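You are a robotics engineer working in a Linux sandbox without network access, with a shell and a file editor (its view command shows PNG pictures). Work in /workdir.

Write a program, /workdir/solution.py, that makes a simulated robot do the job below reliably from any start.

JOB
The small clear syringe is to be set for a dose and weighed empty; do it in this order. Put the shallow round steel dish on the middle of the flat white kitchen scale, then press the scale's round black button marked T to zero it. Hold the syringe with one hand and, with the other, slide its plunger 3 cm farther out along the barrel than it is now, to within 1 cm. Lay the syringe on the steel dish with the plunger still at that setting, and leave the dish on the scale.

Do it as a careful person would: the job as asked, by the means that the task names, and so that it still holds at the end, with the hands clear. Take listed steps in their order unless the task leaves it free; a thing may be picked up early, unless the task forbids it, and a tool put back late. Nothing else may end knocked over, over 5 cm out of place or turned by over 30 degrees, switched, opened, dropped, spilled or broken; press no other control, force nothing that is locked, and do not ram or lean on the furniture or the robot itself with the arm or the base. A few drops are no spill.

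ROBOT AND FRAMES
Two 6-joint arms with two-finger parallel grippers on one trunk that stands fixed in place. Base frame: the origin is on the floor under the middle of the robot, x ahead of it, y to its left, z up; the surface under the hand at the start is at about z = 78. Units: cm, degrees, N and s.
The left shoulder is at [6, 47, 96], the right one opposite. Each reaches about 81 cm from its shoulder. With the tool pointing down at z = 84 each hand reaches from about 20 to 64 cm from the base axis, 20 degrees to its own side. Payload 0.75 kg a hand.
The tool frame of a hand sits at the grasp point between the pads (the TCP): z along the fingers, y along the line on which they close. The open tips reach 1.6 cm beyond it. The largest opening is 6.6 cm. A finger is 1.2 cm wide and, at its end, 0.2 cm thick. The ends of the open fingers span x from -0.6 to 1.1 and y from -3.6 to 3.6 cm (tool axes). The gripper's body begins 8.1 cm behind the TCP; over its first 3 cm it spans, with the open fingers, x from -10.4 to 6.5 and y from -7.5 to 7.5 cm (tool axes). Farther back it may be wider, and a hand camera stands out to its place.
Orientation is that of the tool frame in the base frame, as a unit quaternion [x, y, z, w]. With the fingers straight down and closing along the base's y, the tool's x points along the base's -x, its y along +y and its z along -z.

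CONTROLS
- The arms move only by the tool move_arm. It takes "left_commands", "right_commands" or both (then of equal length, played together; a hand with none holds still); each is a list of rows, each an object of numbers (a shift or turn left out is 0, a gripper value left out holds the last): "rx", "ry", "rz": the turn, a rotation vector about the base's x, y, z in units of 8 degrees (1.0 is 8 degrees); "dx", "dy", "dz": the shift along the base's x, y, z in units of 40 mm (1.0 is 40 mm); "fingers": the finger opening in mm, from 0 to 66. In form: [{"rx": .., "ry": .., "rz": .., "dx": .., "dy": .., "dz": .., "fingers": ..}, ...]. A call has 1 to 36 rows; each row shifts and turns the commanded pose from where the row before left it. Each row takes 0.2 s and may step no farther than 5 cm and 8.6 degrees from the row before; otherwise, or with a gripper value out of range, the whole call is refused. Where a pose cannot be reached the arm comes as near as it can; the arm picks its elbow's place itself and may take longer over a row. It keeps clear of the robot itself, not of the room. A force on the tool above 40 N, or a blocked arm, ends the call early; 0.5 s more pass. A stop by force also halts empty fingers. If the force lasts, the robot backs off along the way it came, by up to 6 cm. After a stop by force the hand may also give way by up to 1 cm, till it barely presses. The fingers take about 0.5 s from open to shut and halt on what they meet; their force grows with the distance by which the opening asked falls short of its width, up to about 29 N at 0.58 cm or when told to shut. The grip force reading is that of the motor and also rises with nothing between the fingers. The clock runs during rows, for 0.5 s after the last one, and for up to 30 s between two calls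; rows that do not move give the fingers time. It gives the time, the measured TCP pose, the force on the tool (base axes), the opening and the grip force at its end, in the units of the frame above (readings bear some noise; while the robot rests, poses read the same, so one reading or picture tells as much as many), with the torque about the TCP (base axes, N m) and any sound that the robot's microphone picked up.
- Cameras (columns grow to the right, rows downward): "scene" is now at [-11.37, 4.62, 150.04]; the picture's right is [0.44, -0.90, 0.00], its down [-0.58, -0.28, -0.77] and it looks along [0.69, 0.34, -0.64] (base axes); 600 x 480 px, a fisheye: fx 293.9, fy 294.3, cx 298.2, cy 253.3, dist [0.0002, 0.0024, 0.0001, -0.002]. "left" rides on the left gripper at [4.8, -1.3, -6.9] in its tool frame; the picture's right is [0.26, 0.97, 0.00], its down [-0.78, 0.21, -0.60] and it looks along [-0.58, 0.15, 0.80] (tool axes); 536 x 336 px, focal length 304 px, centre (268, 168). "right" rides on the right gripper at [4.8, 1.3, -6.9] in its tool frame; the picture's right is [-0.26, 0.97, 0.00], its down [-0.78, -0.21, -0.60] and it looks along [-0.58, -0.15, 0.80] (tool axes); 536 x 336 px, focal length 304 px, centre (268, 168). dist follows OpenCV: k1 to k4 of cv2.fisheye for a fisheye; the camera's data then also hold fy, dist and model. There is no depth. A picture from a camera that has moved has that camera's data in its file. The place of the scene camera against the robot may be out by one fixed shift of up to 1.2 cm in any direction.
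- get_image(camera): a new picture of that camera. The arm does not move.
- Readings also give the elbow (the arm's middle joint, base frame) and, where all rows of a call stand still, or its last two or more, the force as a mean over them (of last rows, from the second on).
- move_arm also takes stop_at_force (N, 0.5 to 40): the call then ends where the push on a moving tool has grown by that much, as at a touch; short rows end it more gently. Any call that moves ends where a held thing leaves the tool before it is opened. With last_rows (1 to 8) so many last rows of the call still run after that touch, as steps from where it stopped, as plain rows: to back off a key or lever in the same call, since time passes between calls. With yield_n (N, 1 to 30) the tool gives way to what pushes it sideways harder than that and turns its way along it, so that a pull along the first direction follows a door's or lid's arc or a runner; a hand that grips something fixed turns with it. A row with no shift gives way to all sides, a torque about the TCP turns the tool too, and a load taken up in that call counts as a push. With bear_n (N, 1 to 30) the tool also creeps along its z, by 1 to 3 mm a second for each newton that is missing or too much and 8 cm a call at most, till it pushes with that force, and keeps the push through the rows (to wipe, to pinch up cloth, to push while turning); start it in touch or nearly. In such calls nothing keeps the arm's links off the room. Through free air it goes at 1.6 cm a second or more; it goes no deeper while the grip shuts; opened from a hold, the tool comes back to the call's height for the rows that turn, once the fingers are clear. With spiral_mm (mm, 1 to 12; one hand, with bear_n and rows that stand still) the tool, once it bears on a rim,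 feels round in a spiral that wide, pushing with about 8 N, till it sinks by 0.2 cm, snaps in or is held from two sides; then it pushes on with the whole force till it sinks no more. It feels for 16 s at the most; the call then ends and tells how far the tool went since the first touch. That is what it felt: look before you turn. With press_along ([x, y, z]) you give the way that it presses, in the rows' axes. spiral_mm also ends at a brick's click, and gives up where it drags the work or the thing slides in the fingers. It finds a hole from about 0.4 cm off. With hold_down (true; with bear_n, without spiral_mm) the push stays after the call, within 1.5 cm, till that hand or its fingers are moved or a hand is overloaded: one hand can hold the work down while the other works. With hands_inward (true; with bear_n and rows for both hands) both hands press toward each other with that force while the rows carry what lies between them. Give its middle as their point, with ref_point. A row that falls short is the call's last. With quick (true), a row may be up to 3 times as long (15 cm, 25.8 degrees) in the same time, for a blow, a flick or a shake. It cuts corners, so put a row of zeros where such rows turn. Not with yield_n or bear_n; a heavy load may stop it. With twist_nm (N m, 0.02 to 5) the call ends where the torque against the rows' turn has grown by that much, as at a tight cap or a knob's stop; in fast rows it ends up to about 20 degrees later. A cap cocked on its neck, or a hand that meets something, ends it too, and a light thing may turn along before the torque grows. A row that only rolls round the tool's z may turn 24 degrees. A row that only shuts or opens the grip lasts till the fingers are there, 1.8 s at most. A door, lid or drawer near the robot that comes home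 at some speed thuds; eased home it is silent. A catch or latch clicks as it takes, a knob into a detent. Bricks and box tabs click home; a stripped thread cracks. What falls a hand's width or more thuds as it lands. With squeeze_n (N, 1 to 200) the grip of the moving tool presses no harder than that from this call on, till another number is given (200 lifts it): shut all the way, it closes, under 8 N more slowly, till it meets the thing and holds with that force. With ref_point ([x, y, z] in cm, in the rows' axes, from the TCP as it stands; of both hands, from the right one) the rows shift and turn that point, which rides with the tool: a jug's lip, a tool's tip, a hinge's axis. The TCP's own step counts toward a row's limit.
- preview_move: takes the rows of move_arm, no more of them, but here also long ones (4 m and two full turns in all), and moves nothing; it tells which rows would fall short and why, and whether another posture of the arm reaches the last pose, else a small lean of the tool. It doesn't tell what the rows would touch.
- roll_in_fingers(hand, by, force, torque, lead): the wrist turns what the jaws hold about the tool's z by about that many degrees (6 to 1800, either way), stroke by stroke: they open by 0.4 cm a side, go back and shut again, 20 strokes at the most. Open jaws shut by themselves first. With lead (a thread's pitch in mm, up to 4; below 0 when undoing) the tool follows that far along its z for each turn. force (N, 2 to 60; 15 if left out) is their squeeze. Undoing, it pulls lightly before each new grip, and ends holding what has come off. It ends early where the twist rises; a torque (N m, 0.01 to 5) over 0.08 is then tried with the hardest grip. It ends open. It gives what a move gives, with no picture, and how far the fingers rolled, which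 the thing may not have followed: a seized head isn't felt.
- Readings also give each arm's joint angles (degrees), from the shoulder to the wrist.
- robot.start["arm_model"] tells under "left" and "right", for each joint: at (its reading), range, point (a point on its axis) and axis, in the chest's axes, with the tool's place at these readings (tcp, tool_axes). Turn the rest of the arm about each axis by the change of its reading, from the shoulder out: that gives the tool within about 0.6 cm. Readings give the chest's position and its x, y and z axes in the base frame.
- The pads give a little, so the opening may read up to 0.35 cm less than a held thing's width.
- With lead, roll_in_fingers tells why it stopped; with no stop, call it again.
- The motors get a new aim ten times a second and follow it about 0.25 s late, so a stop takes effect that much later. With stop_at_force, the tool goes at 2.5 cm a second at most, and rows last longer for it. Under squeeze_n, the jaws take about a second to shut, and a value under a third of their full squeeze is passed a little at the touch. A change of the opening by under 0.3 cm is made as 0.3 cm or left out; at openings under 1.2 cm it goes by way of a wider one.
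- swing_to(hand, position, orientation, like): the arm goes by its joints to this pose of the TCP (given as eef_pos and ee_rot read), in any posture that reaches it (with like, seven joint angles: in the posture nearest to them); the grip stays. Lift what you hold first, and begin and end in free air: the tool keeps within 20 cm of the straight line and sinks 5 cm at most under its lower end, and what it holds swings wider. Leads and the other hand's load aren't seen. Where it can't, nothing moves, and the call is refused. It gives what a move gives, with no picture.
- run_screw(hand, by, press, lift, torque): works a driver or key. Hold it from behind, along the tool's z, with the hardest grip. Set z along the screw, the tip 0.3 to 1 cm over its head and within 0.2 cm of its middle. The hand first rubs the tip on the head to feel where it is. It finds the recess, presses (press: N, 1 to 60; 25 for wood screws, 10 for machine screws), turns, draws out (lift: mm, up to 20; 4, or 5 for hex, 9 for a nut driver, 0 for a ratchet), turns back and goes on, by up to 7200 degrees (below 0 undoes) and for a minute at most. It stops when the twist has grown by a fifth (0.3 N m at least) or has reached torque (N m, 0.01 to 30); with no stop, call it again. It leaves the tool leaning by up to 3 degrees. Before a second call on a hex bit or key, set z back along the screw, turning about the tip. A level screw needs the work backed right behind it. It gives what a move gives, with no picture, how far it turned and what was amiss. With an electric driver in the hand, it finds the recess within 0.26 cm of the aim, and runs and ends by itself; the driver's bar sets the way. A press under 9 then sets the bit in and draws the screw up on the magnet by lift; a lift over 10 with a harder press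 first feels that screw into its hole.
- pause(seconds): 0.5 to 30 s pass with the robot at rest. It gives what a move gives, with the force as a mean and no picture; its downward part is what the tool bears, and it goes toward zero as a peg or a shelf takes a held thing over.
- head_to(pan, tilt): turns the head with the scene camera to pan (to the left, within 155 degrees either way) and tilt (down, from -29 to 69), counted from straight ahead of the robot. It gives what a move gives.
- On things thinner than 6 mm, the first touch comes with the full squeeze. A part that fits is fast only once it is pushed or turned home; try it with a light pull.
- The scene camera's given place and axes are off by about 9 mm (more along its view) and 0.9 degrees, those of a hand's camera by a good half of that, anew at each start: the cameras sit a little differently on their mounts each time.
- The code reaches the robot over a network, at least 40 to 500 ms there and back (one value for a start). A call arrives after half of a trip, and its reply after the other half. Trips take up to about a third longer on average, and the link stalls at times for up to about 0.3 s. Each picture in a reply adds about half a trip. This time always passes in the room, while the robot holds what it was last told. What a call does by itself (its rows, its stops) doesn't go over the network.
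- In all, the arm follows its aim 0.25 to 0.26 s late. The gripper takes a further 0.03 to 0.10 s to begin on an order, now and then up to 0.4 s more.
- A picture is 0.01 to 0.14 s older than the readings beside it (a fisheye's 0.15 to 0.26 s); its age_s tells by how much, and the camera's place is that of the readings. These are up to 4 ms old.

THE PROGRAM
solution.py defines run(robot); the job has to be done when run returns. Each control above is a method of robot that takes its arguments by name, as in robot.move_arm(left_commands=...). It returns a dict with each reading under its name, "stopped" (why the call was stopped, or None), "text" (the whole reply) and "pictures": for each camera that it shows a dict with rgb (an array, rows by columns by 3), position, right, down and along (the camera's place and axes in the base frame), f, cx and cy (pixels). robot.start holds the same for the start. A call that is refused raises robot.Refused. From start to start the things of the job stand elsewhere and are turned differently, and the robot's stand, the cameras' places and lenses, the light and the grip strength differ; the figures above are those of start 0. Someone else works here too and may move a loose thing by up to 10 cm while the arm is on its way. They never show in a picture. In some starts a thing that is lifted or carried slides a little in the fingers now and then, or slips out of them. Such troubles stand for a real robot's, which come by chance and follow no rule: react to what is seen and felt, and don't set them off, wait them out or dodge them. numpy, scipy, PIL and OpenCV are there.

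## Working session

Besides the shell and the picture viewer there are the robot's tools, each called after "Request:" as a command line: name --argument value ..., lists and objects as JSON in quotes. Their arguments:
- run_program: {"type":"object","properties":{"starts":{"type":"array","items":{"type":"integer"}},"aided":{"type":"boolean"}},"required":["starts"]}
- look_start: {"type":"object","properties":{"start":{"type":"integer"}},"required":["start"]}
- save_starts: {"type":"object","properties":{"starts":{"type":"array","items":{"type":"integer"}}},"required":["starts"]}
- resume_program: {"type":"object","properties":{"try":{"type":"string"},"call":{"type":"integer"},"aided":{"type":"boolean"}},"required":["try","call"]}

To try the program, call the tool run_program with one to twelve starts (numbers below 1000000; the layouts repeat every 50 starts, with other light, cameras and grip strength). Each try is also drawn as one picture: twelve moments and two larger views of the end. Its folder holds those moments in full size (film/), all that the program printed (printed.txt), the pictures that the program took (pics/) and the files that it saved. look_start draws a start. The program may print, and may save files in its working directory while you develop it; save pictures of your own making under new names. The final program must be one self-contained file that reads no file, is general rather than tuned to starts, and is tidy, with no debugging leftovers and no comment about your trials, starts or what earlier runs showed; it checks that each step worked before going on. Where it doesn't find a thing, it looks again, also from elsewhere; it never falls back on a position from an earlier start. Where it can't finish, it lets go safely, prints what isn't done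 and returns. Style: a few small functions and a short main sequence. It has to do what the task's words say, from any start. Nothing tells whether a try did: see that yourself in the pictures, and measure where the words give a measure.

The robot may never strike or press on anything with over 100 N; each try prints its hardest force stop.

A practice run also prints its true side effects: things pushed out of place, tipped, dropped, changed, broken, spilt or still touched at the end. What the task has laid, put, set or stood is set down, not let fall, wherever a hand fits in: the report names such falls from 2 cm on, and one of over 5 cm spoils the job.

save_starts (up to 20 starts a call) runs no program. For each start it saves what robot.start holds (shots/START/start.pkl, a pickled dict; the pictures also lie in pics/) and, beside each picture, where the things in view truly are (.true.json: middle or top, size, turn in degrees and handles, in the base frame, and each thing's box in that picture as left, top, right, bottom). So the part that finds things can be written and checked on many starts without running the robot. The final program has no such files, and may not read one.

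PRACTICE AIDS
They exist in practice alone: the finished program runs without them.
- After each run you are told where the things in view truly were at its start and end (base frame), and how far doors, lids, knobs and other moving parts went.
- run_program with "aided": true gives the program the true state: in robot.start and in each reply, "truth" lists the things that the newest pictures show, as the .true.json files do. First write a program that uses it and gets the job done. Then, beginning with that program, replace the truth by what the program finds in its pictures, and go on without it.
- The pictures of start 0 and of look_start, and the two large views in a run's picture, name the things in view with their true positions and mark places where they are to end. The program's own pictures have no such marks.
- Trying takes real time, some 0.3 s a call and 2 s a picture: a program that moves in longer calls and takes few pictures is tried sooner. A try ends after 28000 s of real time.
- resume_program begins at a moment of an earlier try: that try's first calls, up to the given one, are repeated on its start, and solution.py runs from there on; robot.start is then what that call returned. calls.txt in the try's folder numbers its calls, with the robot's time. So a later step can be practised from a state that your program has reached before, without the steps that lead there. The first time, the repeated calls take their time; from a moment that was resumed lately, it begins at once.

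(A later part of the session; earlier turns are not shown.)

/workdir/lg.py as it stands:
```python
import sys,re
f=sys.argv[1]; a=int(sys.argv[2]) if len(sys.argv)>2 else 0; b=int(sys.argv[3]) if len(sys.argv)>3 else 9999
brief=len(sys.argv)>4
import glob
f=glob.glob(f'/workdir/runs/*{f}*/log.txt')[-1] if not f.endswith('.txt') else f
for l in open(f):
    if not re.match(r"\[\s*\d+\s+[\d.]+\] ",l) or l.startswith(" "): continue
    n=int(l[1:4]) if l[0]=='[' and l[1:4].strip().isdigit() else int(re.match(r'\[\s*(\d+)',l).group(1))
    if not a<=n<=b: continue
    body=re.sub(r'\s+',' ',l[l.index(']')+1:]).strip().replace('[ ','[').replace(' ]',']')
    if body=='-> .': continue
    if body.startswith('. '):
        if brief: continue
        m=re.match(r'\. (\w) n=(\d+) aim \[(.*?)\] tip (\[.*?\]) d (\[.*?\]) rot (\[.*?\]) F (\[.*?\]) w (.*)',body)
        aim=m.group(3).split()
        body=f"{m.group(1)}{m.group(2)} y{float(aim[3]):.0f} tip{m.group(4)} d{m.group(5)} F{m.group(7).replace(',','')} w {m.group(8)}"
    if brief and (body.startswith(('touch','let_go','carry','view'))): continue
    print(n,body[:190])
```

Request:
run_program --starts '[20,21,22,23,24,25]' --aided true

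```text
start 20: the program ran to its end; ended at 394 s after 303 calls; force stops 0; side effects: none; picture: runs/011_start20/film.png
truly, at the start (base frame, cm): screw dish middle [30.1, -15.5, 79.2], turned -22.0 degrees; kitchen scale pan top [45.0, 5.2, 79.8], turned 180.0 degrees; kitchen scale tare button middle [39.5, 15.6, 79.9], slid to -0.0 (shut 0.0, open 0.2); syringe plunger middle [43.0, -27.3, 78.9], slid to 1.0 (shut 0.0, open 5.4); striped mug middle [58.6, -45.9, 82.5], turned -149.0 degrees; blue screwdriver middle [68.8, -30.6, 78.7], turned -172.0 degrees; flat brush middle [65.9, -37.6, 78.4], turned -170.0 degrees; kitchen scale middle [45.0, 7.0, 78.9], turned 180.0 degrees; pocket torch middle [67.2, -16.1, 79.7], turned 20.0 degrees; drip grid middle [46.0, -64.9, 81.3], turned -180.0 degrees; grey screwdriver middle [79.9, -28.0, 79.1], turned -178.0 degrees; drip tray middle [55.3, -66.2, 80.5], slid to 11.5 (shut 0.0, open 23.0); grounds box middle [59.0, -67.4, 83.3], turned -180.0 degrees; old outlet valve middle [79.6, -43.4, 79.8], turned 180.0 degrees; aroma dial middle [56.8, -73.5, 105.3], turned to 0.0 degrees (shut 0.0, open 120.0); espresso cup middle [63.0, 0.0, 80.8], turned -160.0 degrees
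truly, at the end (base frame, cm): screw dish middle [45.1, 5.8, 81.0], turned -8.0 degrees; kitchen scale pan top [45.0, 5.2, 79.8], turned -180.0 degrees; kitchen scale tare button middle [39.5, 15.6, 79.9], slid to -0.0 (shut 0.0, open 0.2); syringe middle [43.6, 7.6, 82.9], turned -84.0 degrees; syringe plunger middle [44.3, 1.3, 82.6], slid to 3.9 (shut 0.0, open 5.4); striped mug middle [58.6, -45.9, 82.5], turned -149.0 degrees; kitchen scale middle [45.0, 7.0, 78.9], turned -180.0 degrees; pliers middle [60.2, 34.2, 78.8], turned 158.0 degrees; drip grid middle [46.0, -64.9, 81.3], turned -180.0 degrees; flat screwdriver middle [63.0, 44.5, 79.5], turned -163.0 degrees; blue screwdriver middle [68.8, -30.6, 78.7], turned -172.0 degrees; casing screw middle [63.6, 21.9, 78.2], turned -125.0 degrees; flat brush middle [65.9, -37.6, 78.4], turned -170.0 degrees
truly, parts that move: kitchen scale tare button slides from 0 (shut) to 2 (open) mm: -0 at the start, -0 to 2 on the way, -0 at the end; syringe plunger slides from 0 (shut) to 54 (open) mm: 10 at the start, 8.8 to 39 on the way, 39 at the end; drip tray slides from 0 (shut) to 230 (open) mm: 115 at the start, 115 to 115 on the way, 115 at the end; aroma dial turns from 0 (shut) to 120 (open) degrees: 0 at the start, 0 to 0 on the way, 0 at the end; torch switch slides from 0 (shut) to 6 (open) mm: -0 at the start, -0 to -0 on the way, -0 at the end; coffee spout slides from 0 (shut) to 12 (open) mm: 0 at the start, 0 to 0 on the way, 0 at the end
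test drop in move_dish at 0.0 height 4.0
Setback: test drop
test drop in move_syringe at 0.4 height 4.8
Setback: test drop
test drop in lay_syringe at 1.0 height 7.1
Setback: test drop
Done.
calls 303 pics 43 time 393.7

start 21: the program ran to its end; ended at 290 s after 193 calls; force stops 0; side effects: none; picture: runs/011_start21/film.png
truly, at the start (base frame, cm): screw dish middle [34.1, -6.4, 79.2], turned -98.0 degrees; kitchen scale pan top [45.0, 10.2, 79.8], turned 180.0 degrees; kitchen scale tare button middle [39.5, 20.6, 79.9], slid to -0.0 (shut 0.0, open 0.2); syringe middle [49.5, -14.8, 78.8], turned 56.0 degrees; syringe plunger middle [51.4, -12.0, 78.9], slid to 1.0 (shut 0.0, open 5.4); kitchen scale middle [45.0, 12.0, 78.9], turned 180.0 degrees; espresso cup middle [63.0, 5.0, 80.8], turned -160.0 degrees; torch switch middle [66.3, -11.5, 81.6], slid to -0.0 (shut 0.0, open 0.6); casing screw middle [60.7, 28.7, 78.2], turned -20.0 degrees; pocket torch middle [67.2, -11.1, 79.7], turned 20.0 degrees; casing screw middle [63.6, 26.9, 78.2], turned -125.0 degrees; blue screwdriver middle [68.7, -25.6, 78.7], turned -172.0 degrees; espresso cup middle [71.0, 10.0, 80.8], turned -90.0 degrees; striped mug middle [58.6, -40.9, 82.5], turned -149.0 degrees; casing screw middle [67.1, 29.2, 78.2], turned -80.0 degrees; pliers middle [60.2, 39.2, 78.8], turned 158.0 degrees
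truly, at the end (base frame, cm): screw dish middle [45.1, 11.0, 81.0], turned -73.0 degrees; kitchen scale pan top [45.0, 10.2, 79.8], turned -180.0 degrees; kitchen scale tare button middle [39.5, 20.6, 79.9], slid to -0.0 (shut 0.0, open 0.2); syringe middle [49.5, -14.8, 78.8], turned 56.0 degrees; syringe plunger middle [51.4, -12.0, 78.9], slid to 1.0 (shut 0.0, open 5.4); cup size dial middle [56.8, -52.5, 105.6], turned to 0.0 degrees (shut 0.0, open 120.0); drip grid middle [46.0, -59.9, 81.3], turned 180.0 degrees; kitchen scale middle [45.0, 12.0, 78.9], turned -180.0 degrees; striped mug middle [58.6, -40.9, 82.5], turned -149.0 degrees; pliers middle [60.2, 39.2, 78.8], turned 158.0 degrees; drip tray middle [55.2, -61.3, 80.5], slid to 11.5 (shut 0.0, open 23.0); aroma dial middle [56.7, -68.5, 105.3], turned to 0.0 degrees (shut 0.0, open 120.0); flat brush middle [65.8, -32.7, 78.4], turned -170.0 degrees; blue screwdriver middle [68.7, -25.6, 78.7], turned -172.0 degrees; grounds box middle [59.0, -62.4, 83.3], turned 180.0 degrees; flat screwdriver middle [63.0, 49.5, 79.5], turned -163.0 degrees
truly, parts that move: kitchen scale tare button slides from 0 (shut) to 2 (open) mm: -0 at the start, -0 to -0 on the way, -0 at the end; syringe plunger slides from 0 (shut) to 54 (open) mm: 10 at the start, 10 to 10 on the way, 10 at the end; torch switch slides from 0 (shut) to 6 (open) mm: -0 at the start, -0 to -0 on the way, -0 at the end; cup size dial turns from 0 (shut) to 120 (open) degrees: 0 at the start, 0 to 0 on the way, 0 at the end; power key slides from 0 (shut) to 2 (open) mm: -0 at the start, -0 to -0 on the way, -0 at the end; coffee key slides from 0 (shut) to 2 (open) mm: -0 at the start, -0 to -0 on the way, -0 at the end; rinse key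 slides from 0 (shut) to 2 (open) mm: -0 at the start, -0 to -0 on the way, -0 at the end; drip tray slides from 0 (shut) to 230 (open) mm: 115 at the start, 115 to 115 on the way, 115 at the end
test drop in move_dish at 0.4 height 4.7
Setback: test drop
Setback: a thing is no longer where it was seen
Setback: the left hand met nothing at the height it expected
Setback: the left hand met nothing at the height it expected
Not done: dish on the scale and zeroed; plunger set and syringe on the dish
calls 193 pics 26 time 289.5

start 22: the program ran to its end; ended at 550 s after 388 calls; force stops 0; side effects: none; picture: runs/011_start22/film.png
truly, at the start (base frame, cm): screw dish middle [36.0, -7.0, 79.2], turned 180.0 degrees; kitchen scale pan top [45.0, 10.2, 79.8], turned 180.0 degrees; kitchen scale tare button middle [39.5, 20.6, 79.9], slid to -0.0 (shut 0.0, open 0.2); syringe middle [48.1, -22.2, 78.8], turned 123.0 degrees; syringe plunger middle [46.3, -19.4, 78.9], slid to 1.0 (shut 0.0, open 5.4); kitchen scale middle [45.0, 12.0, 78.9], turned 180.0 degrees; espresso cup middle [63.0, 5.0, 80.8], turned -160.0 degrees; torch switch middle [66.3, -11.5, 81.6], slid to -0.0 (shut 0.0, open 0.6); striped mug middle [58.6, -40.9, 82.5], turned -149.0 degrees; blue screwdriver middle [68.7, -25.6, 78.7], turned -172.0 degrees; pocket torch middle [67.2, -11.1, 79.7], turned 20.0 degrees; casing screw middle [60.7, 28.7, 78.2], turned -20.0 degrees; flat brush middle [65.8, -32.7, 78.4], turned -170.0 degrees; espresso cup middle [71.0, 10.0, 80.8], turned -90.0 degrees; casing screw middle [63.6, 26.9, 78.2], turned -125.0 degrees; casing screw middle [67.1, 29.2, 78.2], turned -80.0 degrees
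truly, at the end (base frame, cm): screw dish middle [44.6, 10.5, 81.0], turned -156.0 degrees; kitchen scale pan top [45.0, 10.2, 79.8], turned 180.0 degrees; kitchen scale tare button middle [39.5, 20.6, 79.9], slid to -0.0 (shut 0.0, open 0.2); syringe middle [44.7, 12.4, 82.9], turned -89.0 degrees; syringe plunger middle [44.8, 5.8, 82.6], slid to 4.19 (shut 0.0, open 5.4); kitchen scale middle [45.0, 12.0, 78.9], turned 180.0 degrees; drip grid middle [46.0, -59.9, 81.3], turned 180.0 degrees; striped mug middle [58.6, -40.9, 82.5], turned -149.0 degrees; pliers middle [60.2, 39.2, 78.8], turned 158.0 degrees; casing screw middle [63.6, 26.9, 78.2], turned -125.0 degrees; drip tray middle [55.2, -61.3, 80.5], slid to 11.5 (shut 0.0, open 23.0); aroma dial middle [56.7, -68.5, 105.3], turned to 0.0 degrees (shut 0.0, open 120.0); flat brush middle [65.8, -32.7, 78.4], turned -170.0 degrees; blue screwdriver middle [68.7, -25.6, 78.7], turned -172.0 degrees; flat screwdriver middle [63.0, 49.5, 79.5], turned -163.0 degrees; casing screw middle [67.1, 29.2, 78.2], turned -80.0 degrees
truly, parts that move: kitchen scale tare button slides from 0 (shut) to 2 (open) mm: -0 at the start, -0 to 2 on the way, -0 at the end; syringe plunger slides from 0 (shut) to 54 (open) mm: 10 at the start, 10 to 41.9 on the way, 41.9 at the end; torch switch slides from 0 (shut) to 6 (open) mm: -0 at the start, -0 to -0 on the way, -0 at the end; coffee spout slides from 0 (shut) to 12 (open) mm: 0 at the start, 0 to 0 on the way, 0 at the end; drip tray slides from 0 (shut) to 230 (open) mm: 115 at the start, 115 to 115 on the way, 115 at the end; aroma dial turns from 0 (shut) to 120 (open) degrees: 0 at the start, 0 to 0 on the way, 0 at the end; cup size dial turns from 0 (shut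) to 120 (open) degrees: 0 at the start, 0 to 0 on the way, 0 at the end
test drop in move_dish at 0.0 height 3.9
Setback: test drop
test drop in move_syringe at 0.8 height 4.2
Setback: test drop
test drop in lay_syringe at 0.4 height 7.3
Setback: test drop
Done.
calls 388 pics 55 time 549.8

start 23: the program ran to its end; ended at 340 s after 221 calls; force stops 0; side effects: none; picture: runs/011_start23/film.png
truly, at the start (base frame, cm): screw dish middle [24.4, -13.5, 79.2], turned 21.0 degrees; kitchen scale pan top [40.0, 10.2, 79.8], turned 180.0 degrees; kitchen scale tare button middle [34.5, 20.6, 79.9], slid to -0.0 (shut 0.0, open 0.2); syringe middle [41.6, -22.0, 78.8], turned 163.0 degrees; syringe plunger middle [38.4, -21.0, 78.9], slid to 1.0 (shut 0.0, open 5.4); kitchen scale middle [40.0, 12.0, 78.9], turned 180.0 degrees; espresso cup middle [58.0, 5.0, 80.8], turned -160.0 degrees; torch switch middle [61.3, -11.5, 81.6], slid to -0.0 (shut 0.0, open 0.6); cup size dial middle [51.8, -52.5, 105.6], turned to 0.0 degrees (shut 0.0, open 120.0); striped mug middle [53.6, -40.9, 82.5], turned -149.0 degrees; pocket torch middle [62.2, -11.1, 79.7], turned 20.0 degrees; blue screwdriver middle [63.7, -25.6, 78.7], turned -172.0 degrees; flat brush middle [60.8, -32.7, 78.4], turned -170.0 degrees
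truly, at the end (base frame, cm): screw dish middle [39.3, 14.9, 81.0], turned 44.0 degrees; kitchen scale pan top [40.0, 10.2, 79.8], turned 180.0 degrees; kitchen scale tare button middle [34.5, 20.6, 79.9], slid to -0.0 (shut 0.0, open 0.2); syringe middle [21.9, -9.8, 78.8], turned -84.0 degrees; syringe plunger middle [22.2, -13.1, 78.9], slid to 1.0 (shut 0.0, open 5.4); kitchen scale middle [40.0, 12.0, 78.9], turned 180.0 degrees; striped mug middle [53.6, -40.9, 82.5], turned -149.0 degrees; drip grid middle [41.0, -59.9, 81.3], turned 180.0 degrees; coffee spout middle [49.2, -60.6, 92.6], slid to 0.0 (shut 0.0, open 1.2); casing screw middle [55.7, 28.7, 78.2], turned -20.0 degrees; pliers middle [55.2, 39.2, 78.8], turned 158.0 degrees; casing screw middle [58.6, 26.9, 78.2], turned -125.0 degrees; drip tray middle [50.2, -61.2, 80.5], slid to 11.5 (shut 0.0, open 23.0); flat screwdriver middle [58.0, 49.5, 79.5], turned -163.0 degrees; flat brush middle [60.8, -32.7, 78.4], turned -170.0 degrees; blue screwdriver middle [63.7, -25.6, 78.7], turned -172.0 degrees
truly, parts that move: kitchen scale tare button slides from 0 (shut) to 2 (open) mm: -0 at the start, -0 to 2 on the way, -0 at the end; syringe plunger slides from 0 (shut) to 54 (open) mm: 10 at the start, 10 to 10 on the way, 10 at the end; torch switch slides from 0 (shut) to 6 (open) mm: -0 at the start, -0 to -0 on the way, -0 at the end; cup size dial turns from 0 (shut) to 120 (open) degrees: 0 at the start, 0 to 0 on the way, 0 at the end; power key slides from 0 (shut) to 2 (open) mm: -0 at the start, -0 to -0 on the way, -0 at the end; coffee spout slides from 0 (shut) to 12 (open) mm: 0 at the start, 0 to 0 on the way, 0 at the end; coffee key slides from 0 (shut) to 2 (open) mm: -0 at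 the start, -0 to -0 on the way, -0 at the end; drip tray slides from 0 (shut) to 230 (open) mm: 115 at the start, 115 to 115 on the way, 115 at the end
test drop in move_dish at 0.8 height 5.3
Setback: test drop
test drop in move_syringe at 1.0 height 4.9
Setback: test drop
Setback: the left hand was stopped: out of reach
Setback: the left hand was stopped: out of reach
Setback: the left hand was stopped: out of reach
Not done: plunger set and syringe on the dish
calls 221 pics 48 time 339.8

start 24: the program ran to its end; ended at 646 s after 417 calls; force stops 0; side effects: none; picture: runs/011_start24/film.png
truly, at the start (base frame, cm): screw dish middle [25.7, -2.6, 79.2], turned 176.0 degrees; kitchen scale pan top [40.0, 15.2, 79.8], turned 180.0 degrees; kitchen scale tare button middle [34.5, 25.6, 79.9], slid to -0.0 (shut 0.0, open 0.2); syringe middle [44.6, -15.2, 78.8], turned 164.0 degrees; syringe plunger middle [41.3, -14.3, 78.9], slid to 1.0 (shut 0.0, open 5.4); kitchen scale middle [40.0, 17.0, 78.9], turned 180.0 degrees; espresso cup middle [58.0, 10.0, 80.8], turned -160.0 degrees; torch switch middle [61.3, -6.5, 81.6], slid to -0.0 (shut 0.0, open 0.6); pocket torch middle [62.2, -6.1, 79.7], turned 20.0 degrees; blue screwdriver middle [63.7, -20.6, 78.7], turned -172.0 degrees; striped mug middle [53.6, -35.9, 82.5], turned -149.0 degrees; casing screw middle [55.7, 33.7, 78.2], turned -20.0 degrees; flat brush middle [60.8, -27.7, 78.4], turned -170.0 degrees; cup size dial middle [51.8, -47.5, 105.6], turned to 0.0 degrees (shut 0.0, open 120.0); espresso cup middle [66.0, 15.0, 80.8], turned -90.0 degrees; casing screw middle [58.6, 31.9, 78.2], turned -125.0 degrees
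truly, at the end (base frame, cm): screw dish middle [39.7, 17.0, 81.0], turned -157.0 degrees; kitchen scale pan top [40.0, 15.2, 79.8], turned 180.0 degrees; kitchen scale tare button middle [34.5, 25.6, 79.9], slid to -0.0 (shut 0.0, open 0.2); syringe middle [39.6, 18.9, 82.9], turned -83.0 degrees; syringe plunger middle [40.4, 12.4, 82.7], slid to 4.14 (shut 0.0, open 5.4); kitchen scale middle [40.0, 17.0, 78.9], turned 180.0 degrees; drip grid middle [41.0, -54.9, 81.3], turned 180.0 degrees; striped mug middle [53.6, -35.9, 82.5], turned -149.0 degrees; casing screw middle [55.7, 33.7, 78.2], turned -20.0 degrees; drip tray middle [50.2, -56.2, 80.5], slid to 11.5 (shut 0.0, open 23.0); pliers middle [55.2, 44.2, 78.8], turned 158.0 degrees; casing screw middle [58.6, 31.9, 78.2], turned -125.0 degrees; grounds box middle [54.0, -57.4, 83.3], turned 180.0 degrees; hex key middle [50.5, 61.5, 78.2], turned -65.0 degrees; casing screw middle [62.1, 34.2, 78.2], turned -80.0 degrees; flat brush middle [60.8, -27.7, 78.4], turned -170.0 degrees
truly, parts that move: kitchen scale tare button slides from 0 (shut) to 2 (open) mm: -0 at the start, -0 to 2 on the way, -0 at the end; syringe plunger slides from 0 (shut) to 54 (open) mm: 10 at the start, 9.9 to 41.5 on the way, 41.4 at the end; torch switch slides from 0 (shut) to 6 (open) mm: -0 at the start, -0 to -0 on the way, -0 at the end; cup size dial turns from 0 (shut) to 120 (open) degrees: 0 at the start, 0 to 0 on the way, 0 at the end; drip tray slides from 0 (shut) to 230 (open) mm: 115 at the start, 115 to 115 on the way, 115 at the end; aroma dial turns from 0 (shut) to 120 (open) degrees: 0 at the start, 0 to 0 on the way, 0 at the end
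Setback: a thing is no longer where it was seen
test drop in move_dish at 0.8 height 4.4
Setback: test drop
test drop in move_syringe at 0.6 height 4.0
Setback: test drop
test drop in lay_syringe at 0.6 height 7.5
Setback: test drop
Done.
calls 417 pics 63 time 645.6

start 25: the program ran to its end; ended at 626 s after 431 calls; force stops 0; side effects: none; picture: runs/011_start25/film.png
truly, at the start (base frame, cm): screw dish middle [29.8, -12.3, 79.2], turned -70.0 degrees; kitchen scale pan top [45.0, 5.2, 79.8], turned 180.0 degrees; kitchen scale tare button middle [39.5, 15.6, 79.9], slid to -0.0 (shut 0.0, open 0.2); syringe middle [39.4, -23.5, 78.8], turned -161.0 degrees; syringe plunger middle [36.1, -24.6, 78.9], slid to 1.0 (shut 0.0, open 5.4); kitchen scale middle [45.0, 7.0, 78.9], turned 180.0 degrees; striped mug middle [58.6, -45.9, 82.5], turned -149.0 degrees; coffee spout middle [54.2, -65.6, 92.6], slid to 0.0 (shut 0.0, open 1.2); drip grid middle [46.0, -64.9, 81.3], turned -180.0 degrees; espresso cup middle [63.0, 0.0, 80.8], turned -160.0 degrees; flat brush middle [65.9, -37.6, 78.4], turned -170.0 degrees; blue screwdriver middle [68.8, -30.6, 78.7], turned -172.0 degrees; drip tray middle [55.3, -66.2, 80.5], slid to 11.5 (shut 0.0, open 23.0); grounds box middle [59.0, -67.4, 83.3], turned -180.0 degrees; casing screw middle [63.6, 21.9, 78.2], turned -125.0 degrees; espresso cup middle [71.0, 5.0, 80.8], turned -90.0 degrees
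truly, at the end (base frame, cm): screw dish middle [44.4, 5.9, 81.0], turned -50.0 degrees; kitchen scale pan top [45.0, 5.2, 79.8], turned 180.0 degrees; kitchen scale tare button middle [39.5, 15.6, 79.9], slid to -0.0 (shut 0.0, open 0.2); syringe middle [44.3, 7.5, 82.9], turned -88.0 degrees; syringe plunger middle [44.6, 1.1, 82.6], slid to 4.03 (shut 0.0, open 5.4); striped mug middle [58.6, -45.9, 82.5], turned -149.0 degrees; kitchen scale middle [45.0, 7.0, 78.9], turned 180.0 degrees; drip grid middle [46.0, -64.9, 81.3], turned -180.0 degrees; pliers middle [60.2, 34.2, 78.8], turned 158.0 degrees; flat screwdriver middle [63.0, 44.5, 79.5], turned -163.0 degrees; blue screwdriver middle [68.8, -30.6, 78.7], turned -172.0 degrees; flat brush middle [65.9, -37.6, 78.4], turned -170.0 degrees
truly, parts that move: kitchen scale tare button slides from 0 (shut) to 2 (open) mm: -0 at the start, -0 to 2 on the way, -0 at the end; syringe plunger slides from 0 (shut) to 54 (open) mm: 10 at the start, 9.8 to 40.3 on the way, 40.3 at the end; coffee spout slides from 0 (shut) to 12 (open) mm: 0 at the start, 0 to 0 on the way, 0 at the end; drip tray slides from 0 (shut) to 230 (open) mm: 115 at the start, 115 to 115 on the way, 115 at the end; rail bracket slides from 0 (shut) to 8 (open) mm: 0 at the start, 0 to 0 on the way, 0 at the end; torch switch slides from 0 (shut) to 6 (open) mm: -0 at the start, -0 to -0 on the way, -0 at the end
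test drop in move_dish at 0.2 height 4.5
Setback: test drop
test drop in move_syringe at 0.4 height 4.8
Setback: test drop
test drop in lay_syringe at 0.8 height 6.9
Setback: test drop
Done.
calls 431 pics 59 time 625.9
```

```bash
cd /workdir; python3 lg.py 011_start21 44 200 b | grep -vE "truth syr|find_|confirm left" | awk '!(/SETBACK/ && $1==p){print} {if(/SETBACK/)p=$1}' | cut -c1-150; python3 lg.py 011_start21 150 175 | grep -E "^[0-9]+ (l[0-9]|touch)" | cut -c1-130
```

```text
47 SETBACK test drop
47 recover .
50 tare .
50 place_dish . 1.30
52 locate scale_signs z=79.80 r=8 [([44.93, 11.45, 89.3], 0.94, 0.88, 0.0), ([48.9, 11.49, 89.89], 0.54, 0.88, 0.0)] 0.2s
52 locate scale_signs z=79.80 r=1 [([44.88, 11.42, 88.47], 0.93, 0.89, 0.0)] 0.0s
52 truth kitchen scale [45.0, 12.0, 78.9] 180.0
56 matches dish_signs z=80.35 [([37.14, -0.07, 0.0], 0.65, 1.0), ([27.73, -25.92, 0.0], 0.38, 1.0), ([27.27, -3.38, 0.0], 0.35, 1.0), ([40.55, 8.17, 0
58 locate dish_signs z=80.35 r=8 [([36.9, -1.8, 0.0], 0.53, 1.0, -1.0), ([37.16, 1.23, 0.0], 0.37, 1.0, -1.0)] 0.5s
58 locate dish_signs z=80.35 r=1 [([36.9, -1.8, 0.0], 0.53, 1.0, -1.0)] 0.1s
58 -> left
58 truth screw dish [37.0, -0.4, 80.4] -113.0
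58 move_dish . left [44.84 9.82]
62 locate dish_signs z=80.35 r=2 [([40.53, 0.12, 0.0], 0.62, 0.7, -1.0), ([37.71, -0.16, 0.0], 0.68, 0.5, -1.0)] 0.3s
62 SETBACK a thing is no longer where it was seen
62 recover .
65 tare .
65 place_dish . 1.30
67 locate scale_signs z=79.80 r=8 [([45.03, 11.5, 90.48], 0.93, 0.9, 0.0), ([44.86, 8.37, -89.25], 0.55, 0.86, 0.0)] 0.2s
67 locate scale_signs z=79.80 r=1 [([45.05, 11.52, 90.65], 0.93, 0.9, 0.0)] 0.0s
67 truth kitchen scale [45.0, 12.0, 78.9] 180.0
71 matches dish_signs z=80.35 [([37.14, -0.07, 0.0], 0.65, 1.0), ([27.73, -25.91, 0.0], 0.38, 1.0), ([27.27, -3.29, 0.0], 0.36, 1.0), ([40.56, 8.15, 0
73 locate dish_signs z=80.35 r=8 [([36.7, -2.08, 0.0], 0.52, 1.0, -1.0), ([37.21, 1.18, 0.0], 0.37, 1.0, -1.0)] 0.5s
73 locate dish_signs z=80.35 r=1 [([36.7, -2.08, 0.0], 0.52, 1.0, -1.0)] 0.2s
73 -> left
73 truth screw dish [37.0, -0.4, 80.4] -113.0
73 move_dish . left [45.07 9.92]
77 locate dish_signs z=80.35 r=2 [([37.51, -0.5, 0.0], 0.71, 0.5, -1.0), ([39.9, 0.05, 0.0], 0.61, 0.65, -0.5)] 0.3s
77 -> [37.51 -0.5 0.]
77 truth screw dish [37.0, -0.4, 80.4] -113.0
77 truth kitchen scale tare button [39.5, 20.6, 79.9] None
77 grip left [35.19 3.] 78.00 (0.12, 0.80)
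86 -> 79.63
87 -> 1.31
106 SETBACK the left hand met nothing at the height it expected
106 recover .
114 -> 79.51
117 tare .
117 place_dish . 1.30
120 locate scale_signs z=79.80 r=8 [([44.6, 11.29, 88.31], 0.84, 0.88, 0.0), ([46.63, 10.12, 65.67], 0.5, 0.86, 0.0)] 0.1s
120 locate scale_signs z=79.80 r=1 [([44.81, 11.49, 90.79], 0.85, 0.87, 0.0)] 0.0s
120 truth kitchen scale [45.0, 12.0, 78.9] -180.0
124 matches dish_signs z=80.35 [([37.14, -0.49, 0.0], 0.68, 1.0), ([27.94, -25.88, 0.0], 0.38, 1.0), ([27.48, -2.82, 0.0], 0.36, 1.0), ([40.8, 7.67, 0
126 locate dish_signs z=80.35 r=8 [([36.44, -1.61, 0.0], 0.52, 1.0, 0.0), ([37.01, 2.07, 0.0], 0.38, 0.93, 1.0)] 0.4s
126 locate dish_signs z=80.35 r=1 [([36.44, -1.61, 0.0], 0.52, 1.0, 0.0)] 0.3s
126 -> left
126 truth screw dish [37.0, -0.6, 80.3] -105.0
126 move_dish . left [44.83 9.89]
130 locate dish_signs z=80.35 r=2 [([37.34, -0.85, 0.0], 0.66, 0.49, -1.0), ([35.3, -0.4, 0.0], 0.5, 0.43, 0.0)] 0.3s
130 -> [37.34 -0.85 0.]
130 truth screw dish [37.0, -0.6, 80.3] -105.0
130 truth kitchen scale tare button [39.5, 20.6, 79.9] None
130 grip left [35.03 2.66] 78.00 (0.12, 0.80)
143 -> 78.59
144 -> 1.17
163 -> 80.14
168 locate scale_signs z=79.80 r=8 [([44.63, 11.29, 88.32], 0.84, 0.89, 0.0), ([37.12, 10.01, 45.6], 0.73, 0.7, 0.0)] 0.2s
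168 locate scale_signs z=79.80 r=1 [([44.61, 11.31, 88.64], 0.84, 0.89, 0.0)] 0.0s
168 truth kitchen scale [45.0, 12.0, 78.9] -180.0
170 locate dish_signs z=82.15 r=8 [([45.01, 10.71, 0.0], 0.94, 1.0, -1.0), ([49.5, 17.17, 0.0], 0.48, 0.74, -1.0)] 0.7s
170 locate dish_signs z=82.15 r=1 [([45.0, 10.7, 0.0], 0.94, 1.0, -1.0)] 0.2s
170 -> left
170 truth screw dish [45.1, 11.0, 81.0] -73.0
174 locate button_signs z=80.10 r=2 [([39.09, 20.44, 0.0], 0.76, 1.0, 0.0), ([42.17, 20.69, 0.0], 0.41, 0.5, 0.0)] 0.1s
174 -> [39.09 20.44 0.]
174 truth screw dish [45.1, 11.0, 81.0] -73.0
174 truth kitchen scale tare button [39.5, 20.6, 79.9] None
188 SETBACK the left hand met nothing at the height it expected
188 recover .
150 l1 y46 tip[42.09 12.58 82.51] d[-0.09 -0.03 0.88] F[1.1 0.3 5.2] w 0.29 20.0
151 l1 y46 tip[41.86 12.79 82.1] d[-0.03 -0.03 0.82] F[3.3 -3.2 5.0] w 0.29 20.2
152 l2 y46 tip[41.83 12.83 81.95] d[-0.03 0.01 0.91] F[2.0 -2.2 4.9] w 0.29 21.0
153 l2 y46 tip[41.86 12.81 81.63] d[0.02 0.01 0.84] F[1.4 -1.1 5.2] w 0.29 19.5
154 l2 y46 tip[41.81 12.85 81.43] d[-0.01 0.06 0.89] F[3.4 -2.4 4.8] w 0.29 20.4
155 l2 y46 tip[41.79 12.84 81.13] d[-0.02 0.07 0.85] F[0.6 -1.1 4.9] w 0.29 20.5
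156 l2 y46 tip[41.78 12.82 80.93] d[-0.04 0.08 0.9] F[0.5 -0.8 5.1] w 0.29 20.4
157 l2 y46 tip[41.82 12.82 80.78] d[0. 0.09 0.99] F[0.8 -1.0 5.7] w 0.29 20.4
158 l2 y46 tip[41.92 12.73 80.66] d[0.11 0.01 1.12] F[2.2 -1.0 6.9] w 0.3 20.0
159 l2 y46 tip[41.91 12.73 80.57] d[0.1 0.01 1.28] F[2.3 -1.6 7.3] w 0.3 20.0
160 l2 y46 tip[41.93 12.68 80.41] d[0.12 -0.04 1.38] F[1.6 0.1 9.4] w 0.3 20.6
161 l2 y46 tip[41.98 12.66 80.25] d[0.17 -0.06 1.47] F[-0.4 0.5 9.3] w 0.32 21.0
162 l2 y46 tip[42.02 12.6 80.14] d[0.21 -0.12 1.6] F[-0.2 1.5 10.2] w 0.33 21.1
163 l4 y46 tip[41.69 12.84 80.09] d[-0.13 0.12 0.06] F[-0.6 0.8 -3.1] w 0.36 22.0
164 l3 y46 tip[41.57 12.98 80.02] d[-0.24 0.27 -0.02] F[-0.1 1.2 -2.4] w 2.56 0.1
165 l6 y46 tip[41.41 13.18 86.82] d[-0.4 0.46 -1.21] F[0.9 1.6 -8.6] w 2.56 0.0
166 l3 y46 tip[41.44 13.12 86.95] d[-0.37 0.4 -1.08] F[-0.8 -0.4 -8.9] w 6.56 0.1
167 l18 y-42 tip[34.56 16.62 100.37] d[0.07 -0.1 -0.46] F[-1.9 3.6 -7.0] w 6.56 0.0
169 l4 y-44 tip[39.35 12.64 93.33] d[-0.39 0.03 0.67] F[-13.9 13.0 -2.5] w 6.56 0.2
171 l3 y-39 tip[39.12 19.89 87.62] d[-0.2 -0.15 -0.38] F[13.5 -10.8 -1.8] w 6.56 0.0
172 l2 y-39 tip[39.32 19.85 84.82] d[0. -0.19 1.22] F[2.2 -2.3 5.5] w 6.56 0.1
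173 l3 y-39 tip[39.24 19.94 84.47] d[-0.07 -0.1 0.87] F[1.8 -2.9 3.5] w 0.0 11.5
174 touch left [39.09 20.44 80.1] 6
175 l2 y-39 tip[39.1 20.26 83.55] d[-0.07 -0.28 1.15] F[1.8 -1.5 5.7] w 0.0 11.6
```

```bash
cd /workdir; python3 lg.py 011_start23 44 300 b | grep -vE "tare button|confirm left|plunger \[" | awk '!(/SETBACK/ && $1==p){print} {if(/SETBACK/)p=$1}' | cut -c1-170 | head -90
```

```text
48 -> 78.61
49 -> 0.65
54 SETBACK test drop
54 recover .
57 tare .
57 place_dish . 1.30
57 find_scale .
59 locate scale_signs z=79.80 r=8 [([40.27, 12.01, 89.89], 0.93, 0.94, 0.0), ([38.15, 10.87, 75.56], 0.6, 0.9, 0.0)] 0.2s
59 locate scale_signs z=79.80 r=1 [([40.34, 12.03, 89.71], 0.92, 0.94, 0.0)] 0.0s
59 truth kitchen scale [40.0, 12.0, 78.9] 180.0
59 find_dish .
63 matches dish_signs z=80.35 [([38.71, 4.07, 0.0], 0.84, 1.0), ([35.35, -5.25, 0.0], 0.51, 1.0), ([35.95, 13.21, 0.0], 0.4, 1.0), ([46.01, 3.85, 0.0], 0.35, 1.0)] 0.2s
65 locate dish_signs z=82.15 r=8 [([37.06, 6.11, 0.0], 0.89, 1.0, 0.0), ([34.8, 6.92, 0.0], 0.61, 0.72, 0.0)] 0.5s
67 locate dish_signs z=82.15 r=8 [([36.99, 6.14, 0.0], 0.89, 1.0, 0.0), ([34.87, 6.99, 0.0], 0.57, 1.0, 0.0)] 0.5s
67 locate dish_signs z=82.15 r=1 [([37.05, 6.09, 0.0], 0.88, 1.0, 0.0)] 0.2s
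67 -> left
67 truth screw dish [36.8, 6.0, 81.0] 40.0
67 move_dish . left [40.33 10.43]
71 locate dish_signs z=82.15 r=2 [([36.67, 5.99, 0.0], 0.84, 0.5, 0.0), ([34.49, 7.25, 0.0], 0.53, 0.43, 0.5)] 0.3s
71 -> [36.67 5.99 0.]
71 truth screw dish [36.8, 6.0, 81.0] 40.0
71 truth syringe [41.6, -22.0, 78.8] 163.0
71 grip left [34.16 9.35] 79.80 (0.12, 0.80)
82 -> 80.57
83 -> 0.63
98 -> 80.38
101 find_scale .
103 locate scale_signs z=79.80 r=8 [([40.26, 12.07, 90.46], 0.97, 0.95, 0.0), ([44.48, 12.34, 91.63], 0.62, 0.91, 0.0)] 0.2s
103 locate scale_signs z=79.80 r=1 [([40.22, 12.06, 90.37], 0.97, 0.95, 0.0)] 0.0s
103 truth kitchen scale [40.0, 12.0, 78.9] 180.0
103 find_dish .
105 locate dish_signs z=82.15 r=8 [([40.19, 10.73, 0.0], 0.92, 1.0, 0.0), ([44.33, 17.81, 0.0], 0.54, 0.78, -1.0)] 0.6s
105 locate dish_signs z=82.15 r=1 [([40.19, 10.73, 0.0], 0.92, 1.0, 0.0)] 0.2s
105 -> left
105 truth screw dish [40.0, 10.5, 81.0] 44.0
109 locate button_signs z=80.10 r=2 [([34.61, 20.64, 0.0], 0.94, 1.0, 0.0)] 0.0s
109 -> [34.61 20.64 0.]
109 truth screw dish [39.3, 14.9, 81.0] 44.0
109 truth syringe [41.6, -22.0, 78.8] 163.0
119 -> 79.83
121 shows_zero .
130 -> True
130 set_dose .
130 stage_syringe .
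130 find_syringe .
134 matches bar_signs z=78.85 [([43.14, -25.05, -13.38], 0.46, 1.0), ([42.21, -24.84, -14.48], 0.44, 1.0), ([68.67, -25.61, 5.34], 0.13, 1.0), ([46.42, -25.87, -11.77], 0
136 locate syringe_signs z=78.85 r=8 [([43.07, -22.1, 164.65], 0.81, 0.96, 0.0), ([37.68, -30.15, 1.89], 0.69, 0.96, 0.0)] 0.5s
138 locate syringe_signs z=78.85 r=8 [([42.97, -21.97, 164.26], 0.84, 1.0, 0.0), ([34.66, -19.62, -14.8], 0.61, 1.0, 0.0)] 0.4s
138 locate syringe_signs z=78.85 r=1 [([42.97, -21.97, 164.23], 0.84, 1.0, 0.0)] 0.0s
138 -> right
138 truth syringe [41.6, -22.0, 78.8] 163.0
138 bare_spot . . cost .
142 locate scale_signs z=79.80 r=5 [([40.48, 10.17, 90.31], 0.89, 1.0, 0.0), ([40.12, 13.44, 90.55], 0.44, 1.0, 0.0)] 0.0s
142 -> [27. -7.]
142 move_syringe . right [27. -7. -90.] [0. 0.]
142 grip_syringe . right 1.50 -15.77 [0. 0.]
145 confirm right [42.97 -21.97 -195.77] syringe_signs 78.85
146 locate syringe_signs z=78.85 r=2 [([42.93, -22.2, -196.29], 0.93, 0.62, 0.0), ([45.85, -23.21, -197.85], 0.28, 0.81, 0.0)] 0.1s
146 -> [42.93 -22.2 -196.29]
146 truth screw dish [39.3, 14.9, 81.0] 44.0
146 truth syringe [41.6, -22.0, 78.8] 163.0
146 grip right [41.49 -21.78] 78.00 (0.80, 2.10)
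156 -> 78.00
157 -> 0.04
157 -> 0.04
162 SETBACK test drop
162 recover .
165 set_dose .
165 stage_syringe .
165 find_syringe .
167 locate syringe_signs z=78.85 r=8 [([21.68, -7.82, -83.47], 0.87, 0.9, 0.0), ([22.72, -17.0, 96.41], 0.68, 0.93, 0.0)] 0.4s
169 locate syringe_signs z=78.85 r=8 [([21.66, -7.62, -83.95], 0.81, 1.0, 0.0), ([22.62, -16.85, 96.07], 0.59, 1.0, 0.0)] 0.4s
169 locate syringe_signs z=78.85 r=1 [([21.66, -7.62, -83.95], 0.82, 1.0, 0.0)] 0.0s
169 -> right
169 truth syringe [21.9, -9.8, 78.8] -84.0
169 measure .
171 locate syringe_signs z=78.85 r=4 [([21.53, -8.27, -83.95], 0.9, 1.0, 0.0), ([21.15, -5.77, -82.28], 0.61, 1.0, 0.0)] 0.1s
171 plunger_setting . [21.53 -8.27 -83.95] 78.85
171 -> 1.20
173 locate syringe_signs z=78.85 r=4 [([21.47, -8.25, -82.99], 0.9, 1.0, 0.0), ([21.2, -5.77, -82.29], 0.6, 1.0, 0.0)] 0.1s
173 plunger_setting . [21.47 -8.25 -82.99] 78.85
173 -> 1.15
173 -> 1.17
173 truth syringe [21.9, -9.8, 78.8] -84.0
173 slide_plunger . 3.00
174 grip_syringe . left -0.30 97.01 [2.68 -21.84]
176 TEXT ["left hand out of reach, approached as far as the arm can: row 2 (row 2: the arm would meet the robot's body; short by 0.4 cm and 0.0 degrees)", "left joints al
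176 SETBACK the left hand was stopped: out of reach
176 recover .
176 lies_on_dish .
```

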